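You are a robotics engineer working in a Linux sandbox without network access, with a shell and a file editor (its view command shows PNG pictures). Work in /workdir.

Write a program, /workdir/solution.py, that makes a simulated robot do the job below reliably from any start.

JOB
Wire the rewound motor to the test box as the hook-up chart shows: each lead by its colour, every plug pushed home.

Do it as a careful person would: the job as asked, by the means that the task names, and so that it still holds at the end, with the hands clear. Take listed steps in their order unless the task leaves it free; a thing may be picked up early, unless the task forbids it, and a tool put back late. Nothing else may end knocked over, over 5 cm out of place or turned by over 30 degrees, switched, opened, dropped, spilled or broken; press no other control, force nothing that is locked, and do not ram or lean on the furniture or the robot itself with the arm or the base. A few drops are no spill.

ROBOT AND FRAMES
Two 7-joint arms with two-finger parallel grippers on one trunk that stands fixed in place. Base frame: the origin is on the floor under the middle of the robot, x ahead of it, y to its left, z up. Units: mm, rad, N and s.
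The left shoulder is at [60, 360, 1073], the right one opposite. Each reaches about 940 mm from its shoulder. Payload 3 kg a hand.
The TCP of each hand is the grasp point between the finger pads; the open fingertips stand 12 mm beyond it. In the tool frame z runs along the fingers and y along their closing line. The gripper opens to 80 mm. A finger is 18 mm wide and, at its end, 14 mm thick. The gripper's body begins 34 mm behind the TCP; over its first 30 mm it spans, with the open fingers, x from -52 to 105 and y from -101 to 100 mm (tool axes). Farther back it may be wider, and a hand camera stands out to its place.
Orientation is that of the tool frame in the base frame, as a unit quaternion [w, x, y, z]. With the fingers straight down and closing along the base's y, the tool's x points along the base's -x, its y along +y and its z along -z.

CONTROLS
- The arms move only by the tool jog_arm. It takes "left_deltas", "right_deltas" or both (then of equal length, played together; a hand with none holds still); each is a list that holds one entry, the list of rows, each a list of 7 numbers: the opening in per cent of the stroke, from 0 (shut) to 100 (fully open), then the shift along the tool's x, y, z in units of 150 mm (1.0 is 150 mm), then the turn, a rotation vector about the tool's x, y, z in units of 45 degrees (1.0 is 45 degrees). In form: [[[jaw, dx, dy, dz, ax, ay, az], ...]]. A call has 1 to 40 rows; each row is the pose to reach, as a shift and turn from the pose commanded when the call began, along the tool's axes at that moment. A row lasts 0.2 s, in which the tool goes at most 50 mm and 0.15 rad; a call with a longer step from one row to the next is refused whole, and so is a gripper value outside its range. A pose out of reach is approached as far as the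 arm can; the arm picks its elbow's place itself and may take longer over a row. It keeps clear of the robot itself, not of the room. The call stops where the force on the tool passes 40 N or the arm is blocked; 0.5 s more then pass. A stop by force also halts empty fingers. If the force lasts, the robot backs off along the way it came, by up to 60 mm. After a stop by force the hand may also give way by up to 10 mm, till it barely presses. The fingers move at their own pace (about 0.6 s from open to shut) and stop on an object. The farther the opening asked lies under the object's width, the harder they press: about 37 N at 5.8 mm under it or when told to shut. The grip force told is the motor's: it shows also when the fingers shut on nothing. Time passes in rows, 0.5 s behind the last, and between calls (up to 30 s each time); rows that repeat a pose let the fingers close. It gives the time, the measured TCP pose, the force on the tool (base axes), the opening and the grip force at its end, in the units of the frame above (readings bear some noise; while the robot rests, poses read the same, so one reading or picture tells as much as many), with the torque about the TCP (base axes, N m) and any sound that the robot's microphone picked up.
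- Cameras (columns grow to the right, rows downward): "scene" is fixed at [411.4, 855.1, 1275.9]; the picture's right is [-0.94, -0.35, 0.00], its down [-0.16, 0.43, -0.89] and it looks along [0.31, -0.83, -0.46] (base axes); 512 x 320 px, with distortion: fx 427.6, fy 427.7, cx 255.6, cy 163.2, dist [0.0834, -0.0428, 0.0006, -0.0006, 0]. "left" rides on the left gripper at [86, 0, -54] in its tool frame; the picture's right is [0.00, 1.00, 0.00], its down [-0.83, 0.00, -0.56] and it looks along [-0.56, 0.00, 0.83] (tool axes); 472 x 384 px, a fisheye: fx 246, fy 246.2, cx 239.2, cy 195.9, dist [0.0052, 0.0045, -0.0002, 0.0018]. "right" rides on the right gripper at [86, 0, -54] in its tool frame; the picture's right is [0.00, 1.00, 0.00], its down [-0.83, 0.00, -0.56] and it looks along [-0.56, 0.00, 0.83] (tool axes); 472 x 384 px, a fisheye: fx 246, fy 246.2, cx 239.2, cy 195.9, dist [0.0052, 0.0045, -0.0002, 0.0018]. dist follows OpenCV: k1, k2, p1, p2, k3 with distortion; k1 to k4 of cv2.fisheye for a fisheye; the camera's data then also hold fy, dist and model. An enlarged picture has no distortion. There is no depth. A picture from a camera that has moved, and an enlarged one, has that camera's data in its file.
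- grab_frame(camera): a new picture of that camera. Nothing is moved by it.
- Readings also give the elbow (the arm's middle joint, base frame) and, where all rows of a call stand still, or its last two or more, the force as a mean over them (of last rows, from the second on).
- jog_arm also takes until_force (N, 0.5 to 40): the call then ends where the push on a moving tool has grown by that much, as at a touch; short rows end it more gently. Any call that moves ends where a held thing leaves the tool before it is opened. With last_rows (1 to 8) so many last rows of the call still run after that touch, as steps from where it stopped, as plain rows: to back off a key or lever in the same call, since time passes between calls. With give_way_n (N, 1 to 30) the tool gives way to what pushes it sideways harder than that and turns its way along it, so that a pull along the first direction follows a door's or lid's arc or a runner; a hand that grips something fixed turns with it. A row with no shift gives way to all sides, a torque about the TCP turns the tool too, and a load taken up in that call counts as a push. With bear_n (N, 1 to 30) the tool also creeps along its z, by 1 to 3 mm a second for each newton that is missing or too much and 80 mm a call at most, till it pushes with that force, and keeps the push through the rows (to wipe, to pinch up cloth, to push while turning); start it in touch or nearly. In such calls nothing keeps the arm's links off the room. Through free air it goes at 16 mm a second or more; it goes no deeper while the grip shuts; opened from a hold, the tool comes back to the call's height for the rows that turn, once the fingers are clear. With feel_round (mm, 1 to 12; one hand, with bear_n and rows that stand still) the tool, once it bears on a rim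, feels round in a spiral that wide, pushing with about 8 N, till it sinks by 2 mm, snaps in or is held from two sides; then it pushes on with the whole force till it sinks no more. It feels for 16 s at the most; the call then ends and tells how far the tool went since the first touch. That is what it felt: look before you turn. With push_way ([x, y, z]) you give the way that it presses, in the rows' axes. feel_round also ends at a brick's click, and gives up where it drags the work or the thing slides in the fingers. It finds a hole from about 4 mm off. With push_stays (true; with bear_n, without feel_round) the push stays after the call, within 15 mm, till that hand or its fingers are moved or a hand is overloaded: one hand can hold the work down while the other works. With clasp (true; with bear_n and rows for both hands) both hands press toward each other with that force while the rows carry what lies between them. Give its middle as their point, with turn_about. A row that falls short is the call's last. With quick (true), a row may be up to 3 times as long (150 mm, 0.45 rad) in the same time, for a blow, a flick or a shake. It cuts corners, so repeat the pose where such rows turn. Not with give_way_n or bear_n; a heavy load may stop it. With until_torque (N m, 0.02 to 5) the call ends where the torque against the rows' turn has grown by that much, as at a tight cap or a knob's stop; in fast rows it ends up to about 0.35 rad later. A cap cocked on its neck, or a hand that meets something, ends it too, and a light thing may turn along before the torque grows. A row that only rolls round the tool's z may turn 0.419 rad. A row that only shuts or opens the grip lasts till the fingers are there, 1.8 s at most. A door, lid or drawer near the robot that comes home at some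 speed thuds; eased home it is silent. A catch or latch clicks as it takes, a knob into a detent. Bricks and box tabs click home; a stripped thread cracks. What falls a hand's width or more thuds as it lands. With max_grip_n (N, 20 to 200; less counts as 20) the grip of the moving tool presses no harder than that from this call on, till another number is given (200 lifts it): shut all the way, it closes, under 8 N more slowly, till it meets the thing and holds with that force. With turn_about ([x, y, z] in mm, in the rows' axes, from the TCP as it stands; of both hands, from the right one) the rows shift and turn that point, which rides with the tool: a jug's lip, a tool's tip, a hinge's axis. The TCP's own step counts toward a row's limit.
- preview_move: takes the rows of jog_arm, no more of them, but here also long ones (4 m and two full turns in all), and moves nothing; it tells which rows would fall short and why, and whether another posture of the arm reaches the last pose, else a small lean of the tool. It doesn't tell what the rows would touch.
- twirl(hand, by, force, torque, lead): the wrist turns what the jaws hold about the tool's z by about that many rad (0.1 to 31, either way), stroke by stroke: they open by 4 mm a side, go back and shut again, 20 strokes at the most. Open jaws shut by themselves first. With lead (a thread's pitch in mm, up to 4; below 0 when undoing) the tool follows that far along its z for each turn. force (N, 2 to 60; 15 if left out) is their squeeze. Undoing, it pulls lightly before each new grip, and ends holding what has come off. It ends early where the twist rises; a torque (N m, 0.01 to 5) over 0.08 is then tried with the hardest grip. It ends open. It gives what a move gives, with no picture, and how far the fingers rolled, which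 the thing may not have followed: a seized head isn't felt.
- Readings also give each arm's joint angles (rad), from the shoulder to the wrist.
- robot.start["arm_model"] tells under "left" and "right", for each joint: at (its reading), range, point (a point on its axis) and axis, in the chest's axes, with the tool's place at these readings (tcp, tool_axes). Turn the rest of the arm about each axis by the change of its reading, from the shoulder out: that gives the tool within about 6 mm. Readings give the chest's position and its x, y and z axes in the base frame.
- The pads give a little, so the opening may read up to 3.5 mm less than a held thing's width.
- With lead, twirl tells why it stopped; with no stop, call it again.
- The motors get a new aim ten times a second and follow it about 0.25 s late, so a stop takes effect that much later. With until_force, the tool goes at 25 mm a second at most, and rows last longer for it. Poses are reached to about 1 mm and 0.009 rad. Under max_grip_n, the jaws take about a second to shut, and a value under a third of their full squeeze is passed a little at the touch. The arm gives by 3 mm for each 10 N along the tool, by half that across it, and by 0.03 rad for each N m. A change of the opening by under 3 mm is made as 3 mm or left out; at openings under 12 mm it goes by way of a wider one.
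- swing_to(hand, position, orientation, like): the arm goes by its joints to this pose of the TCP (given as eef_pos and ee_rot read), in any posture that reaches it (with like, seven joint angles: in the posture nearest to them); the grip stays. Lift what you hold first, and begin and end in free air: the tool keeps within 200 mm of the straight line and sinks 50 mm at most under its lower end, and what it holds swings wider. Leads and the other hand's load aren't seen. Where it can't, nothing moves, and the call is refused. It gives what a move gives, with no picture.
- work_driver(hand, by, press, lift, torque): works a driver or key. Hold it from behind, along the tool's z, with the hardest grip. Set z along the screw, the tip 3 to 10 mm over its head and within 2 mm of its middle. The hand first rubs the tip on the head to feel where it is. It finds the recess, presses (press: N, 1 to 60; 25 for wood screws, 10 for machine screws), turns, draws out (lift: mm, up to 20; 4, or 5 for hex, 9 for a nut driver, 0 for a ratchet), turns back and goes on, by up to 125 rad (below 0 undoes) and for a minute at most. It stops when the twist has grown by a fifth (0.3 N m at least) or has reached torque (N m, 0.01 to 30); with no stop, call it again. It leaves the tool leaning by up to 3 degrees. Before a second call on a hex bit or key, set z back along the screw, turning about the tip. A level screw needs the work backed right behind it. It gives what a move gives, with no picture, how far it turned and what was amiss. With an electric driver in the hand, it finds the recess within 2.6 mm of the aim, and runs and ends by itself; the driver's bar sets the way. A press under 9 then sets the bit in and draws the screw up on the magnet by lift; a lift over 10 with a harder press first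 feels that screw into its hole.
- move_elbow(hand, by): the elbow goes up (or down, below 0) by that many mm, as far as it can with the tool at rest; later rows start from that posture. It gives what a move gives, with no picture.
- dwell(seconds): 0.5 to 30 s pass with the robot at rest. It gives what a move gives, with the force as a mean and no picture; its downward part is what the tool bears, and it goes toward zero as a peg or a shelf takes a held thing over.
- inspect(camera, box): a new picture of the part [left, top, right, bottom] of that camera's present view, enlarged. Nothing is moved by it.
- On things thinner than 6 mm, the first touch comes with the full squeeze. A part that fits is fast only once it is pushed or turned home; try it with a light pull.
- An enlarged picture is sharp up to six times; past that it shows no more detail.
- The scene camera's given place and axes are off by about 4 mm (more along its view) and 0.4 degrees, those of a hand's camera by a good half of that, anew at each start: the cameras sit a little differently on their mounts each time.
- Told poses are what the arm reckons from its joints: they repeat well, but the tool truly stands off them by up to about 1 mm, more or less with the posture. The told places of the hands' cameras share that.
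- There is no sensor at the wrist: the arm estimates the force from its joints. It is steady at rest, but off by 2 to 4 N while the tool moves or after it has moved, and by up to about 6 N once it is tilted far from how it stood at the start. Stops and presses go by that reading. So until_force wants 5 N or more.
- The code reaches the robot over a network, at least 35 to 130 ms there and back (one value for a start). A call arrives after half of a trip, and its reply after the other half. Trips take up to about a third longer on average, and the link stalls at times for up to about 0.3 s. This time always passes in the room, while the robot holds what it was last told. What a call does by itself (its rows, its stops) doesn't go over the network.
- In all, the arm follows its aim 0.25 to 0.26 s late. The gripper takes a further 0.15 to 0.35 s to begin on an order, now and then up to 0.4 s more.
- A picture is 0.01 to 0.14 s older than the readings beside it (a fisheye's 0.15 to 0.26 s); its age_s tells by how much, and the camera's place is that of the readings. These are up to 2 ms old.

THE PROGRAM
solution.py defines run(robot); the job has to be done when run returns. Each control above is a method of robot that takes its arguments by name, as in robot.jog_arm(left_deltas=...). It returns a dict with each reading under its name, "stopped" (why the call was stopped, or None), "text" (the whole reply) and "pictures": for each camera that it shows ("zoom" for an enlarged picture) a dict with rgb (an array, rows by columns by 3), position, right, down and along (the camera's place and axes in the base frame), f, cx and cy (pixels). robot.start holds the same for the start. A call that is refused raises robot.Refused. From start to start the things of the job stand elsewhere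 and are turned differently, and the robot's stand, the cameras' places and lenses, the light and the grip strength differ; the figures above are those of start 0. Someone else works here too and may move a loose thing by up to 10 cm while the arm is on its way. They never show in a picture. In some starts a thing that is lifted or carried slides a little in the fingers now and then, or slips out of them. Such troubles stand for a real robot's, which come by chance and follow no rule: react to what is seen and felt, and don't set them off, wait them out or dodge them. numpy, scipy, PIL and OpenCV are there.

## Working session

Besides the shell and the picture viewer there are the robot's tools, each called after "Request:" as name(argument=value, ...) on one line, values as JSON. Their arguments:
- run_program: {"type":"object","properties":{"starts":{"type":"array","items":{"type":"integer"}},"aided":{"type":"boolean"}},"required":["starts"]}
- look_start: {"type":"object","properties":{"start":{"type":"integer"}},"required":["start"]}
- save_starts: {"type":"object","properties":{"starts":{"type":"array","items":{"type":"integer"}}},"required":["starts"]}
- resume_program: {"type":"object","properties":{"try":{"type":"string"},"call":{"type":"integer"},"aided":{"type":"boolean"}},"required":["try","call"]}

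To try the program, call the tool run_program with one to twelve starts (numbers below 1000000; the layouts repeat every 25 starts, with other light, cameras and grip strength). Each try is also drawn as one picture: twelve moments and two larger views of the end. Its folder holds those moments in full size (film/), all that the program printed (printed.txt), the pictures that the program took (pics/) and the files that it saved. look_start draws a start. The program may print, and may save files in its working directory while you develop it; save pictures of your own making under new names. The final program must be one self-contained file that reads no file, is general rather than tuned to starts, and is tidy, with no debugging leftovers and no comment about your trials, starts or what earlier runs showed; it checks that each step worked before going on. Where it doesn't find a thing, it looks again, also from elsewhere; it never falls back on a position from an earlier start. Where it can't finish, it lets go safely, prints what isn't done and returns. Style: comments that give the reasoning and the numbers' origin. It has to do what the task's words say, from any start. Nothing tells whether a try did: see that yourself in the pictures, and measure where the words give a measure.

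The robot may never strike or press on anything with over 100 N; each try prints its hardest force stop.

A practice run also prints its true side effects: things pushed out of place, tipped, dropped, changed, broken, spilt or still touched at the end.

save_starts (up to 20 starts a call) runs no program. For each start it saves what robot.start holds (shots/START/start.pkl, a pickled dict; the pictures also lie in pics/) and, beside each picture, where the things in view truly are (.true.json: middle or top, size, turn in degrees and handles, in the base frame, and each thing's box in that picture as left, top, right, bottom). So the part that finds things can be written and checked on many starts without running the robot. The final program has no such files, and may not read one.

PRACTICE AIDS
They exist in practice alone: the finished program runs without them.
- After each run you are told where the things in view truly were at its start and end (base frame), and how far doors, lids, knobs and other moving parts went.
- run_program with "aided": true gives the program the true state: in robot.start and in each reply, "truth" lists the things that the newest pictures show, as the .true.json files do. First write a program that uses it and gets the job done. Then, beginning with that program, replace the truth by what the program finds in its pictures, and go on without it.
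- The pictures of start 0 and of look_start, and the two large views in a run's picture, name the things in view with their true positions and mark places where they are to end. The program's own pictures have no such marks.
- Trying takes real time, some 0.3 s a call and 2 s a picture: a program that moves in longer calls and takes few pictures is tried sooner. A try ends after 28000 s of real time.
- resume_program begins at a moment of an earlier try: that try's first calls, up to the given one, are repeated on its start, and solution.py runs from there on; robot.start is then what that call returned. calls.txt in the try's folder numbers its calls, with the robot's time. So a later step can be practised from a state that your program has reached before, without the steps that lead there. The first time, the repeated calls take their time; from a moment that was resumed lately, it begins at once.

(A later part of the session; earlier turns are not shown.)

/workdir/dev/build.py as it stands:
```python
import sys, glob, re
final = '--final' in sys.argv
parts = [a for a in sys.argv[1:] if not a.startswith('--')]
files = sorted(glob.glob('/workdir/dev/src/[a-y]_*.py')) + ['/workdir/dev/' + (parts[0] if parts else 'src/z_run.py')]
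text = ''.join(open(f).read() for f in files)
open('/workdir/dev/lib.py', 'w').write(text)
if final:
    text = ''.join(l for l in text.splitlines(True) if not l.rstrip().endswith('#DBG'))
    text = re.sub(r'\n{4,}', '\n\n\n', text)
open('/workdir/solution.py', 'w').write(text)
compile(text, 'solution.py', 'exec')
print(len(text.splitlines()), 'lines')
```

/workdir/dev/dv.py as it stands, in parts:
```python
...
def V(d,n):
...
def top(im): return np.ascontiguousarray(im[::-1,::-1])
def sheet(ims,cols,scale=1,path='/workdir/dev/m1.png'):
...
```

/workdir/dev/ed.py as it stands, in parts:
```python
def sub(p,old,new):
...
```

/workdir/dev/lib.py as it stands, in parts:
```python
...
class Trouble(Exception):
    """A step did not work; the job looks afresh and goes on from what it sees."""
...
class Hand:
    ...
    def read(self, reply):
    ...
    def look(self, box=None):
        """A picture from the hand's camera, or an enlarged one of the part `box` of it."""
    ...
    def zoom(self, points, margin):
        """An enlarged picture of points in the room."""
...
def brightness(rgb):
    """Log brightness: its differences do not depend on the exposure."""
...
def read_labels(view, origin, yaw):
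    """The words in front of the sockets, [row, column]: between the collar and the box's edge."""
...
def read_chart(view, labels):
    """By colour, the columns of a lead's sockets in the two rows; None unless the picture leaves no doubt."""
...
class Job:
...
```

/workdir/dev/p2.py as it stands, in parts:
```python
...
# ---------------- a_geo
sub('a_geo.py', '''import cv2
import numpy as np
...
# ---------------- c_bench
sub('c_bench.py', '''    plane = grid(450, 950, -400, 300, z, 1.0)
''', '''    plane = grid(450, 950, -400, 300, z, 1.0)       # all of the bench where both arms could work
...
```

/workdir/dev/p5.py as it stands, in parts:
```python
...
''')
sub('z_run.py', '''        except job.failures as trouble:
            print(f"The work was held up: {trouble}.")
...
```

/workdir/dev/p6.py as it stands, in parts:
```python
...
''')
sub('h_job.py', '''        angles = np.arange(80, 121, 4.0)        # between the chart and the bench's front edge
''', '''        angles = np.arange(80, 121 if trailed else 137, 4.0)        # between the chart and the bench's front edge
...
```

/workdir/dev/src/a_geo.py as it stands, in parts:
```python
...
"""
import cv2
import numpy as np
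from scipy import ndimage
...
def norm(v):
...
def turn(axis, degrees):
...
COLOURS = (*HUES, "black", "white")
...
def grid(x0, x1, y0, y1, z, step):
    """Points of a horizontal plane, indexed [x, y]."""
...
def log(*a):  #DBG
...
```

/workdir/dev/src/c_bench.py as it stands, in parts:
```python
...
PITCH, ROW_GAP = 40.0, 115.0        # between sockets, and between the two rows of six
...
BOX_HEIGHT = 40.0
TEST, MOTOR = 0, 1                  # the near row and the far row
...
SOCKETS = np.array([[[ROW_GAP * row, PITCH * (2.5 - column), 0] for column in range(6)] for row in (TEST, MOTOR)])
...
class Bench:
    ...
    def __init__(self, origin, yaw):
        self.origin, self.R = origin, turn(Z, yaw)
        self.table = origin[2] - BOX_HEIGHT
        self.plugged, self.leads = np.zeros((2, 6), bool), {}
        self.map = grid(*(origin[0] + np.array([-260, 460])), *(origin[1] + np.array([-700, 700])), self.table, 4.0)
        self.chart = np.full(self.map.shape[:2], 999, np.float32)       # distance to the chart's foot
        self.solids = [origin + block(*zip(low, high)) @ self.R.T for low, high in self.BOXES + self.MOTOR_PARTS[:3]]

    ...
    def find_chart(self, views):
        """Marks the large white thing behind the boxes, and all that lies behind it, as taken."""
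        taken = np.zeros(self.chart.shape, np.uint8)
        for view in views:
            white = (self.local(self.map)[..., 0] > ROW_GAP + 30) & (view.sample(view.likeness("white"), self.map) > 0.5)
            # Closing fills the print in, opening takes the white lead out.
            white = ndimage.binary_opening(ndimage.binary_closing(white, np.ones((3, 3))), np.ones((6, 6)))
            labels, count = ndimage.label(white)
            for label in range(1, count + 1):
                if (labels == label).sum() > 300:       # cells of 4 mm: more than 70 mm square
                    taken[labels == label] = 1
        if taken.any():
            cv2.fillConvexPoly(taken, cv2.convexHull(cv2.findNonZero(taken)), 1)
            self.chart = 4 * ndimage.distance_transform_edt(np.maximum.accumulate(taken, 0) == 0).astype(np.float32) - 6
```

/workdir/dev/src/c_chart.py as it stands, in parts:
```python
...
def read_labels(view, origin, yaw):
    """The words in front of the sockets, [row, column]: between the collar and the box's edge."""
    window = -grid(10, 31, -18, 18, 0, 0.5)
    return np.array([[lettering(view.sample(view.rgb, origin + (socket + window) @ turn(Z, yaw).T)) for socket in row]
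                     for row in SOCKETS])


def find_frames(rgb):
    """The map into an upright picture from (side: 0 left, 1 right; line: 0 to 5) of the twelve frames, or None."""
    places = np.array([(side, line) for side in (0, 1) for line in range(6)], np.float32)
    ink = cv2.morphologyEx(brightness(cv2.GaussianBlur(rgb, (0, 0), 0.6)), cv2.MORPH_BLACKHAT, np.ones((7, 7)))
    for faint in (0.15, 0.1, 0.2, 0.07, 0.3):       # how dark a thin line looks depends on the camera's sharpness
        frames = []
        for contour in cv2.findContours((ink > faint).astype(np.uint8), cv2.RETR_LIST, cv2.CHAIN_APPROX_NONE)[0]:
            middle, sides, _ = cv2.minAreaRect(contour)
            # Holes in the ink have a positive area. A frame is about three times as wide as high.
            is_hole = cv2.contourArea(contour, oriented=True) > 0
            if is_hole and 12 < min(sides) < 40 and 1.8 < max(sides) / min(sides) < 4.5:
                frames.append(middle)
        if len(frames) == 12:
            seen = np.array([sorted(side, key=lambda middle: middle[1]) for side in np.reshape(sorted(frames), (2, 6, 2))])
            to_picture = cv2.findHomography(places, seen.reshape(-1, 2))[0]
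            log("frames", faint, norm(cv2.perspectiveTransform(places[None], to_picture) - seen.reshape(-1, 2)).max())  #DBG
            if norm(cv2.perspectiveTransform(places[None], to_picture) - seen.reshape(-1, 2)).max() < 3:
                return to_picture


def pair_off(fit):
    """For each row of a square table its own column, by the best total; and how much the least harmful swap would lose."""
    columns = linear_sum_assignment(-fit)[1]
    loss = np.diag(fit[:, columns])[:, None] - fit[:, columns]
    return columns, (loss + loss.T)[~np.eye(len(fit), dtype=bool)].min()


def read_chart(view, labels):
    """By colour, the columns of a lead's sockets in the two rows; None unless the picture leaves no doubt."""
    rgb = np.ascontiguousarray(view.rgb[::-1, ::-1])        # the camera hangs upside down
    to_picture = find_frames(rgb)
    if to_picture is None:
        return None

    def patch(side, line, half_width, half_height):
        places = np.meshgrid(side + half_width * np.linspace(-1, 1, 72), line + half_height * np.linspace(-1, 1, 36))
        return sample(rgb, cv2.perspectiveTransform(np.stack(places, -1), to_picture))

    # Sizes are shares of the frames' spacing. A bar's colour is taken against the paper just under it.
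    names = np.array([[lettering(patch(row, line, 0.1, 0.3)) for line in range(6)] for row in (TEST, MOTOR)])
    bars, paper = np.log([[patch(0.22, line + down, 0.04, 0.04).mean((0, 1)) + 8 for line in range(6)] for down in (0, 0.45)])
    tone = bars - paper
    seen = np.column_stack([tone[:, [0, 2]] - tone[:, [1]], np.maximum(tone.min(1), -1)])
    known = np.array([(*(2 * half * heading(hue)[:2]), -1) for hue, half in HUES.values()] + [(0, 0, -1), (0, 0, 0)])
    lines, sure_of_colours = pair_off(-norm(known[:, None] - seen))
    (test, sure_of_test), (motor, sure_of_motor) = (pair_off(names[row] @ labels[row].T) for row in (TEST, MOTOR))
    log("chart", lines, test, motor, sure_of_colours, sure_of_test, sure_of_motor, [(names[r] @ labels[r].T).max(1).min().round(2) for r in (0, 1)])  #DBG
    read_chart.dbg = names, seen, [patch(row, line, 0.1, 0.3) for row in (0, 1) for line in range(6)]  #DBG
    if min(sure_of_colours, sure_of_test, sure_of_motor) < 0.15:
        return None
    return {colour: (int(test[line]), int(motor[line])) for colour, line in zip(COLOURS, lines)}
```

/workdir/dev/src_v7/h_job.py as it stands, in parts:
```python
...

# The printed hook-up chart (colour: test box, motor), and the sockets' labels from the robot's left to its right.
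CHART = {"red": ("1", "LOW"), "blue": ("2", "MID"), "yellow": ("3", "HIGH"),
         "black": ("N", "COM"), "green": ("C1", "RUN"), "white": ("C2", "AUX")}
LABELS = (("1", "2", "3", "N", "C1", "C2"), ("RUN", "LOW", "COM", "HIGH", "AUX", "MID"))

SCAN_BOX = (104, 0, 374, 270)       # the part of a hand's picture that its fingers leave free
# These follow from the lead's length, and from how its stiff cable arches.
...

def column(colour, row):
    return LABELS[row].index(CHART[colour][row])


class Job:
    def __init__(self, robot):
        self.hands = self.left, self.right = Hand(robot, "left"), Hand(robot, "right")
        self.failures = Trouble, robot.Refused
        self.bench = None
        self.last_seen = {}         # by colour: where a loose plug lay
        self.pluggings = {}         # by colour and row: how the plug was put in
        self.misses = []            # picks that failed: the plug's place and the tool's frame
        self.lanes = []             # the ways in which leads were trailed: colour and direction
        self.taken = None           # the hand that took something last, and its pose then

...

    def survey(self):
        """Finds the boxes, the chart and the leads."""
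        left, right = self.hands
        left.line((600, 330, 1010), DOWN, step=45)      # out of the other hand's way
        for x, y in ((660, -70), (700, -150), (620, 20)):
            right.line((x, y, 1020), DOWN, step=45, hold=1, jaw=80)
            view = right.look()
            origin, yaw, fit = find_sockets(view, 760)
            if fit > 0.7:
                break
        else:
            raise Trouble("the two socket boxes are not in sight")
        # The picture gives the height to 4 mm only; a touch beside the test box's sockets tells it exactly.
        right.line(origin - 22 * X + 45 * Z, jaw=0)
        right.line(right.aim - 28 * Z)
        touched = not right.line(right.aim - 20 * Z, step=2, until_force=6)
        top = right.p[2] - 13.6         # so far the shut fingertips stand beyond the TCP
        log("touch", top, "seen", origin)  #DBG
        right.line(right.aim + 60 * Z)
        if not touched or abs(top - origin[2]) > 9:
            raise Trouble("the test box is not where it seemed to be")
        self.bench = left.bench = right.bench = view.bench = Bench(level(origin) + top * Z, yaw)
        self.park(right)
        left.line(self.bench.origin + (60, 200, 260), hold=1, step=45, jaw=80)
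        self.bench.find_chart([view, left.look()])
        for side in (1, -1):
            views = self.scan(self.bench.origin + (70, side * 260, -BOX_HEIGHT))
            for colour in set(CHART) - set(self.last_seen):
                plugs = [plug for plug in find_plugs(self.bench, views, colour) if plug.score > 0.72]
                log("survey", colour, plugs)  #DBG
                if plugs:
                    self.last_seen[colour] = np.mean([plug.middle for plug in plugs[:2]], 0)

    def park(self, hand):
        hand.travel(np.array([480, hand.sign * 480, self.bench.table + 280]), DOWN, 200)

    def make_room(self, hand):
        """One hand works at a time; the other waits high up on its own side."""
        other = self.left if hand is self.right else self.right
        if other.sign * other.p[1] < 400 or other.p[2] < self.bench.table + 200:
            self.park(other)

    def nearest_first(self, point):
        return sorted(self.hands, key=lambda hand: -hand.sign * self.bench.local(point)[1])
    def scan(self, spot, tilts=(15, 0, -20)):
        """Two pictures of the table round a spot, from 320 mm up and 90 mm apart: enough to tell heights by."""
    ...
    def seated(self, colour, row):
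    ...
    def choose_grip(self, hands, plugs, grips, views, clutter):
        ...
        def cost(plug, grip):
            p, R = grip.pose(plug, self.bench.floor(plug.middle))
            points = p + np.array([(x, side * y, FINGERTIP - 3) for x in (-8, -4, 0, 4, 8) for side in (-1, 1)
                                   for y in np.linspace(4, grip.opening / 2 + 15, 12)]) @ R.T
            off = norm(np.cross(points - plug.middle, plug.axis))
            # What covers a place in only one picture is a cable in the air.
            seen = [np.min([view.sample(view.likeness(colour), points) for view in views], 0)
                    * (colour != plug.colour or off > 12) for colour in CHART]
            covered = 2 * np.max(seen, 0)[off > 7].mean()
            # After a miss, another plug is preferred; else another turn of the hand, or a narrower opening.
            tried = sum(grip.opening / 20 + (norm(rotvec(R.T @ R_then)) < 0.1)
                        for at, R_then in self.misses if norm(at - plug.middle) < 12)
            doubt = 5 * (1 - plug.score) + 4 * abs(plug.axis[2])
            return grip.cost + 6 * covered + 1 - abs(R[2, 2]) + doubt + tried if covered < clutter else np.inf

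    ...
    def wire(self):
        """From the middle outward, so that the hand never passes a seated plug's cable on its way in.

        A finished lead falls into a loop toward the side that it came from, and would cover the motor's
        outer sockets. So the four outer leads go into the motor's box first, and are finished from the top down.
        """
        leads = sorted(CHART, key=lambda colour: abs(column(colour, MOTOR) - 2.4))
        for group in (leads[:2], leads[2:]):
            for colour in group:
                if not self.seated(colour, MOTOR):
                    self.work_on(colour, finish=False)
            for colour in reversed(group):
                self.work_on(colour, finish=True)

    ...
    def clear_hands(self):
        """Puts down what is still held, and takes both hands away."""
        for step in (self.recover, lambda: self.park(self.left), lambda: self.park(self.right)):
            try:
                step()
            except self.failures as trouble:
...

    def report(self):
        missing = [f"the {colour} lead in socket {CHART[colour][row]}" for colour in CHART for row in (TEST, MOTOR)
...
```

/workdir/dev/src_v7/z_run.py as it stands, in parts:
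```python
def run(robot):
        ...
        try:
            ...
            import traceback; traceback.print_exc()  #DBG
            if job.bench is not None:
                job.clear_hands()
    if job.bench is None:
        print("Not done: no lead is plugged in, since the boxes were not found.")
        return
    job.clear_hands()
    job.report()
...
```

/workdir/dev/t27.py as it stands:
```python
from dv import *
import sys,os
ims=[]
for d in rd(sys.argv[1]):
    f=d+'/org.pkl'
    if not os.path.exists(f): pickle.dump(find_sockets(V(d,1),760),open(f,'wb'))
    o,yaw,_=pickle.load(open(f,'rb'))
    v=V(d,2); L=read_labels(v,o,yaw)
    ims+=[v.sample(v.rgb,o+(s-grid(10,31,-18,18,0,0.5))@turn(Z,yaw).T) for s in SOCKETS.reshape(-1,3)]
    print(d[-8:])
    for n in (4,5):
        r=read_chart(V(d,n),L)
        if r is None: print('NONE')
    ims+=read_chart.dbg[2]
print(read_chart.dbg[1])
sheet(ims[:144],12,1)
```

View /workdir/dev/m1.png

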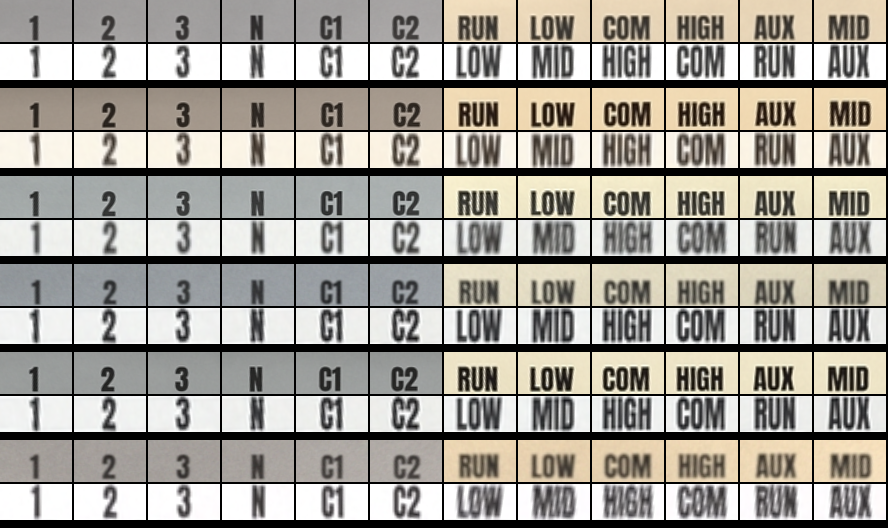

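```bash
cd /workdir/dev && python3 - <<'E'
from ed import sub
s=open('src/c_chart.py').read()
a=s.index('def find_frames'); b=s.index('def pair_off')
s=s[:a]+'''def find_frames(rgb):
    """The map into an upright picture from (side: 0 left, 1 right; line: 0 to 5) of the twelve frames, or None."""
    ink = cv2.morphologyEx(brightness(cv2.GaussianBlur(rgb, (0, 0), 0.6)), cv2.MORPH_BLACKHAT, np.ones((7, 7)))
    frames = []
    for faint in (0.15, 0.11, 0.2, 0.08, 0.3, 0.06):        # how dark a thin line looks depends on the camera's sharpness
        for contour in cv2.findContours((ink > faint).astype(np.uint8), cv2.RETR_LIST, cv2.CHAIN_APPROX_NONE)[0]:
            middle, sides, _ = cv2.minAreaRect(contour)
            # A frame is about three times as wide as high; as a hole in the ink, it has a positive area.
            if 10 < min(sides) < 45 and 1.8 < max(sides) / min(sides) < 4.5 and cv2.contourArea(contour, True) > 0:
                if all(norm(np.subtract(middle, other)) > 6 for other in frames):
                    frames.append(middle)
    # Any four may be the corners; the right four put the other places on frames too, and the boxes' print on none.
    places = np.float32([(side, line) for side in (0, 1) for line in range(6)])
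    frames = np.float32(sorted(frames[:40]))
    for four in map(np.array, combinations(frames, 4)):
        to_picture = cv2.getPerspectiveTransform(places[[0, 5, 6, 11]], four[np.lexsort((four[:, 1], (0, 0, 1, 1)))])
        off = norm(cv2.perspectiveTransform(places[:, None], to_picture) - frames)
        hit, nearest = off.min(1) < 3, off.argmin(1)
        if len(set(nearest[hit])) >= 10:
            log("frames", len(frames), hit.sum(), off.min(1)[hit].max())  #DBG
            return cv2.findHomography(places[hit], frames[nearest[hit]])[0]


'''+s[b:]
s=s.replace('window = -grid(10, 31,','window = -grid(12, 33,').replace('0.1, 0.3)','0.1, 0.32)')
open('src/c_chart.py','w').write(s)
sub('a_geo.py','import cv2\n','from itertools import combinations\n\nimport cv2\n')
E
python3 build.py; time python3 t27.py 046 | sed 's/np.float64//g; s/\[0 2 4 1 3 5\] \[0 1 2 3 4 5\] \[1 5 3 2 0 4\]/OK/' | tr '\n' ' ' | sed 's/start/\nstart/g'
```

```text
1692 lines

start100 frames 16 12 0.42 chart OK 0.86 0.65 0.29 [(0.98), (0.99)] frames 14 12 0.44 chart OK 0.86 0.65 0.31 [(0.96), (0.99)] 
start101 frames 12 12 0.49 chart OK 0.91 0.64 0.3 [(0.98), (0.97)] frames 15 12 0.57 chart OK 0.92 0.62 0.28 [(0.97), (0.94)] 
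start102 frames 14 12 0.55 chart OK 0.92 0.58 0.24 [(0.95), (0.86)] frames 15 12 0.66 chart OK 0.93 0.56 0.23 [(0.93), (0.83)] 
start103 frames 20 12 0.36 chart OK 0.84 0.65 0.29 [(0.98), (0.92)] frames 19 12 0.38 chart OK 0.85 0.63 0.26 [(0.97), (0.96)] 
start104 NONE NONE 
start105 frames 16 12 0.45 chart OK 0.93 0.67 0.33 [(0.98), (0.95)] frames 14 12 0.48 chart OK 0.91 0.66 0.31 [(0.98), (0.95)] 
start106 frames 14 12 0.8 chart OK 0.9 0.6 0.34 [(0.99), (0.99)] frames 17 12 0.78 chart OK 0.9 0.56 0.33 [(0.97), (0.97)] 
start107 frames 14 12 0.64 chart OK 0.93 0.6 0.27 [(0.95), (0.87)] frames 17 12 0.52 chart OK 0.93 0.57 0.26 [(0.94), (0.84)] 
start108 frames 13 12 0.66 chart OK 0.85 0.69 0.29 [(0.99), (0.98)] frames 16 12 0.68 chart OK 0.86 0.67 0.32 [(0.98), (0.98)] 
start109 frames 14 12 0.37 chart OK 0.94 0.67 0.33 [(0.99), (0.96)] frames 14 12 0.18 chart OK 0.94 0.63 0.33 [(0.99), (0.94)] 
start110 frames 12 12 0.73 chart OK 0.86 0.62 0.3 [(0.95), (0.84)] frames 17 12 0.38 chart OK 0.88 0.57 0.28 [(0.93), (0.74)] 
start111 frames 12 12 0.29 chart OK 0.9 0.7 0.3 [(0.99), (0.95)] frames 14 10 2.7 chart OK 0.94 0.58 0.24 [(0.43), (0.83)] [[ 0.9  -0.08 -1.  ]  [-0.37  0.53 -1.  ]  [ 0.09 -0.91 -1.  ]  [ 0.05 -0.   -1.  ]  [-0.71 -0.51 -1.  ]  [-0.05  0.04  0.01]] 
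real	0m2.016s
user	0m2.179s
sys	0m0.093s
```

```bash
cd /workdir/dev && python3 - <<'E'
from dv import *
rgb=top(V('046_start104',4).rgb)
ink = cv2.morphologyEx(brightness(cv2.GaussianBlur(rgb, (0, 0), 0.6)), cv2.MORPH_BLACKHAT, np.ones((7, 7)))
c=(slice(70,280),slice(90,340))
sheet([cv2.resize(i,None,fx=1.6,fy=1.6,interpolation=cv2.INTER_NEAREST) for i in (rgb[c],(ink[c]>0.08)*1.0,(ink[c]>0.04)*1.0)],3,1)
E
```

```text
(no output)
```

View /workdir/dev/m1.png

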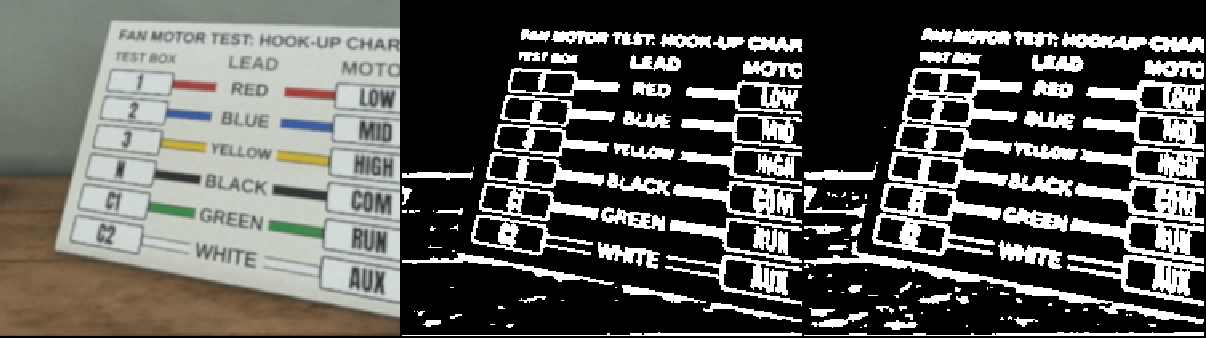

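```bash
cd /workdir/dev && python3 - <<'E'
s=open('src/c_chart.py').read()
a=s.index('def find_frames'); b=s.index('def pair_off')
s=s[:a]+'''def find_frames(rgb):
    """The map into an upright picture from (side: 0 left, 1 right; line: 0 to 5) of the twelve frames, or None."""
    light = cv2.GaussianBlur(brightness(rgb), (0, 0), 0.6)
    ink = cv2.GaussianBlur(light, (0, 0), 2) - light
    frames = []
    for faint in (0.04, 0.025, 0.06, 0.015, 0.09, 0.008):       # how dark a thin line looks depends on the camera's sharpness
        for contour in cv2.findContours((ink > faint).astype(np.uint8), cv2.RETR_LIST, cv2.CHAIN_APPROX_NONE)[0]:
            middle, sides, _ = cv2.minAreaRect(contour)
            # A frame is about three times as wide as high; as a hole in the ink, it has a positive area.
            if 12 < min(sides) < 50 and 1.8 < max(sides) / min(sides) < 4.5:
                if cv2.contourArea(contour, True) > 0.3 * np.prod(sides) and all(norm(middle - other) > 6 for other in frames):
                    frames.append(np.array(middle))
    # Any four may be the corners; the right four put the other places on frames too. Two frames may be missing.
    places = np.float32([(side, line) for side in (0, 1) for line in range(6)])
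    frames = np.float32(sorted(map(tuple, frames[:30])))
    least, best = 14, None
    for four in map(np.array, combinations(frames, 4)):
        to_picture = cv2.getPerspectiveTransform(places[[0, 5, 6, 11]], four[np.lexsort((four[:, 1], (0, 0, 1, 1)))])
        off = norm(cv2.perspectiveTransform(places[:, None], to_picture) - frames)
        misfit = np.minimum(off.min(1), 4).sum()
        if misfit < least and len(set(off.argmin(1))) >= 10:
            least, best = misfit, to_picture
    log("frames", len(frames), least)  #DBG
    return best


'''+s[b:]
open('src/c_chart.py','w').write(s)
E
python3 build.py; time python3 t27.py 046 | sed 's/np.float64//g; s/\[0 2 4 1 3 5\] \[0 1 2 3 4 5\] \[1 5 3 2 0 4\]/OK/' | tr '\n' ' ' | sed 's/start/\nstart/g'
```

```text
1695 lines

start100 frames 12 1.47 chart OK 0.86 0.65 0.3 [(0.98), (0.99)] frames 12 5.42 chart OK 0.86 0.65 0.31 [(0.96), (0.99)] 
start101 frames 12 2.45 chart OK 0.91 0.64 0.29 [(0.97), (0.97)] frames 12 2.93 chart OK 0.92 0.62 0.28 [(0.71), (0.94)] 
start102 frames 12 2.81 chart OK 0.92 0.59 0.24 [(0.95), (0.86)] frames 12 1.74 chart OK 0.93 0.56 0.22 [(0.93), (0.83)] 
start103 frames 13 2.04 chart OK 0.84 0.65 0.3 [(0.98), (0.92)] frames 14 1.92 chart OK 0.85 0.63 0.26 [(0.97), (0.95)] 
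start104 frames 12 5.51 chart OK 0.93 0.38 0.26 [(0.8), (0.73)] frames 9 14 NONE 
start105 frames 12 1.51 chart OK 0.93 0.67 0.33 [(0.98), (0.95)] frames 12 1.15 chart OK 0.91 0.67 0.3 [(0.98), (0.95)] 
start106 frames 14 1.64 chart OK 0.9 0.6 0.34 [(0.99), (0.99)] frames 13 2.24 chart OK 0.9 0.56 0.33 [(0.96), (0.97)] 
start107 frames 15 3.07 chart OK 0.93 0.6 0.27 [(0.95), (0.88)] frames 13 2.03 chart OK 0.93 0.57 0.26 [(0.94), (0.83)] 
start108 frames 13 2.58 chart OK 0.85 0.68 0.29 [(0.99), (0.98)] frames 12 2.01 chart OK 0.86 0.68 0.32 [(0.99), (0.98)] 
start109 frames 14 5.15 chart OK 0.94 0.68 0.32 [(0.99), (0.96)] frames 13 4.83 chart OK 0.94 0.62 0.34 [(0.99), (0.95)] 
start110 frames 12 1.88 chart OK 0.86 0.62 0.3 [(0.95), (0.84)] frames 13 1.96 chart OK 0.88 0.56 0.28 [(0.93), (0.74)] 
start111 frames 10 14 NONE frames 8 14 NONE [[ 0.91 -0.03 -1.  ]  [-0.4   0.58 -1.  ]  [ 0.15 -1.06 -1.  ]  [ 0.    0.05 -1.  ]  [-0.76 -0.49 -1.  ]  [-0.02  0.02  0.05]] 
real	0m2.963s
user	0m3.059s
sys	0m0.152s
```

```bash
cd /workdir/dev && python3 - <<'E'
from ed import sub
import re
s=open('src/h_job.py').read()
a=s.index('# The printed hook-up chart'); b=s.index('SCAN_BOX = ')
s=s[:a]+s[b:]
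s=s.replace('''def column(colour, row):
    return LABELS[row].index(CHART[colour][row])


''','')
s=re.sub(r'(?<![\w.])column\(([\w.]+), (\w+)\)',r'self.columns[\1][\2]',s)
s=s.replace('set(CHART)','set(COLOURS)').replace('for colour in CHART]','for colour in COLOURS]').replace('sorted(CHART,','sorted(COLOURS,')
s=s.replace('''        self.bench = None
''','''        self.bench = None
        self.columns = None         # by colour and row: the socket that the chart names
''')
s=s.replace('''    def survey(self):
        """Finds the boxes, the chart and the leads."""
        left, right = self.hands
''','''    def find_bench(self):
        """Finds the boxes and the chart. Gives the words beside the sockets."""
        left, right = self.hands
''')
s=s.replace('''            raise Trouble("the two socket boxes are not in sight")
''','''            raise Trouble("the two socket boxes are not in sight")
        labels = read_labels(right.zoom(origin + SOCKETS @ turn(Z, yaw).T - 20 * X, 22), origin, yaw)
''')
s=s.replace('''        self.bench.find_chart([view, left.look()])
''','''        self.bench.find_chart([view, left.look()])
        return labels

    def study_chart(self, labels):
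        """Reads the chart from about 300 mm before its foot; if that leaves a doubt, from elsewhere."""
        for x, y in ((0, 0), (0, 110), (0, -110), (-90, 0), (50, 40)):
            for view in self.scan(self.bench.chart_foot + (285 + x, y, 0), tilts=(-38,)):
                columns = read_chart(view, labels)
                if columns:
                    return columns
        raise Trouble("the chart could not be read")

    def survey(self):
        """Finds out what is to be done, and where the leads lie."""
        self.columns = self.study_chart(self.find_bench())
        print("The chart asks for " + "; ".join(
            f"{colour} from {self.socket_name(colour, TEST)} to {self.socket_name(colour, MOTOR)}" for colour in COLOURS)
            + " (counted from the left).")
''')
a=s.index('    def report(self):')
s=s[:a]+'''    def socket_name(self, colour, row):
        return f"{('test', 'motor')[row]} socket {self.columns[colour][row] + 1}"

    def report(self):
        if not self.columns:
            print("Not done: no lead is plugged in, since the boxes and the chart were not made out.")
            return
        missing = [f"the {colour} lead in {self.socket_name(colour, row)}" for colour in COLOURS for row in (TEST, MOTOR)
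                   if not self.seated(colour, row)]
        print("Not done: " + ", ".join(missing) + "." if missing else "All twelve plugs have snapped home.")
'''
open('src/h_job.py','w').write(s)
sub('c_bench.py','''        self.solids =''','''        self.chart_foot = origin + (ROW_GAP + 160, 0, -BOX_HEIGHT)      # till it is seen: somewhere behind the boxes
        self.solids =''')
sub('c_bench.py','''            self.chart = 4 * ndimage''','''            x, y, _ = self.map[taken > 0].T
            self.chart_foot = np.array([x.min(), y.mean(), self.table])
            self.chart = 4 * ndimage''')
sub('z_run.py','''            if job.bench is not None:
                job.clear_hands()
    if job.bench is None:
        print("Not done: no lead is plugged in, since the boxes were not found.")
        return
''','''            job.clear_hands()
''')
sub('h_job.py','''        """Puts down what is still held, and takes both hands away."""
''','''        """Puts down what is still held, and takes both hands away."""
        if self.bench is None:      # then they are still high up and empty
            return
''')
E
grep -n "CHART\|LABELS\|self.columns\[" src/*.py | cut -c1-170; sed -n '/def find_chart/,$p' src/c_bench.py
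```

```text
src/h_job.py:135:        return all(norm(point - self.bench.socket(row, self.columns[colour][row])) < SPAN
src/h_job.py:139:        return self.bench.plugged[row, self.columns[colour][row]]
src/h_job.py:193:        bench, col = self.bench, self.columns[colour][MOTOR]
src/h_job.py:319:        plugging = Plugging(hand, row, self.columns[plug.colour][row], lean, *self.pick(hand, plug, grip, firmly=True))
src/h_job.py:354:                self.last_seen[colour] = self.bench.socket(MOTOR, self.columns[colour][MOTOR])
src/h_job.py:360:        leans = {hand: self.plan_lean(hand, wanted, row, self.columns[colour][row]) for hand in self.hands}
src/h_job.py:412:        leads = sorted(COLOURS, key=lambda colour: abs(self.columns[colour][MOTOR] - 2.4))
src/h_job.py:443:        return f"{('test', 'motor')[row]} socket {self.columns[colour][row] + 1}"
    def find_chart(self, views):
        """Marks the large white thing behind the boxes, and all that lies behind it, as taken."""
        taken = np.zeros(self.chart.shape, np.uint8)
        for view in views:
            white = (self.local(self.map)[..., 0] > ROW_GAP + 30) & (view.sample(view.likeness("white"), self.map) > 0.5)
            # Closing fills the print in, opening takes the white lead out.
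            white = ndimage.binary_opening(ndimage.binary_closing(white, np.ones((3, 3))), np.ones((6, 6)))
            labels, count = ndimage.label(white)
            for label in range(1, count + 1):
                if (labels == label).sum() > 300:       # cells of 4 mm: more than 70 mm square
                    taken[labels == label] = 1
        if taken.any():
            cv2.fillConvexPoly(taken, cv2.convexHull(cv2.findNonZero(taken)), 1)
            x, y, _ = self.map[taken > 0].T
            self.chart_foot = np.array([x.min(), y.mean(), self.table])
            self.chart = 4 * ndimage.distance_transform_edt(np.maximum.accumulate(taken, 0) == 0).astype(np.float32) - 6
```

```bash
cd /workdir/dev && cat > e16.py <<'E'


def run(robot):
    global log
    loud, log = log, lambda *a: None
    job = Job(robot)
    labels = job.find_bench()
    views = job.scan(job.bench.chart_foot + (285, 0, 0), tilts=(-38,)) + job.scan(job.bench.chart_foot + (285, 110, 0), tilts=(-38,))
    print([read_chart(v, labels) == dict(red=(0, 1), blue=(1, 5), yellow=(2, 3), black=(3, 2), green=(4, 0), white=(5, 4)) for v in views])
E
python3 build.py e16.py
```

```text
1703 lines
```

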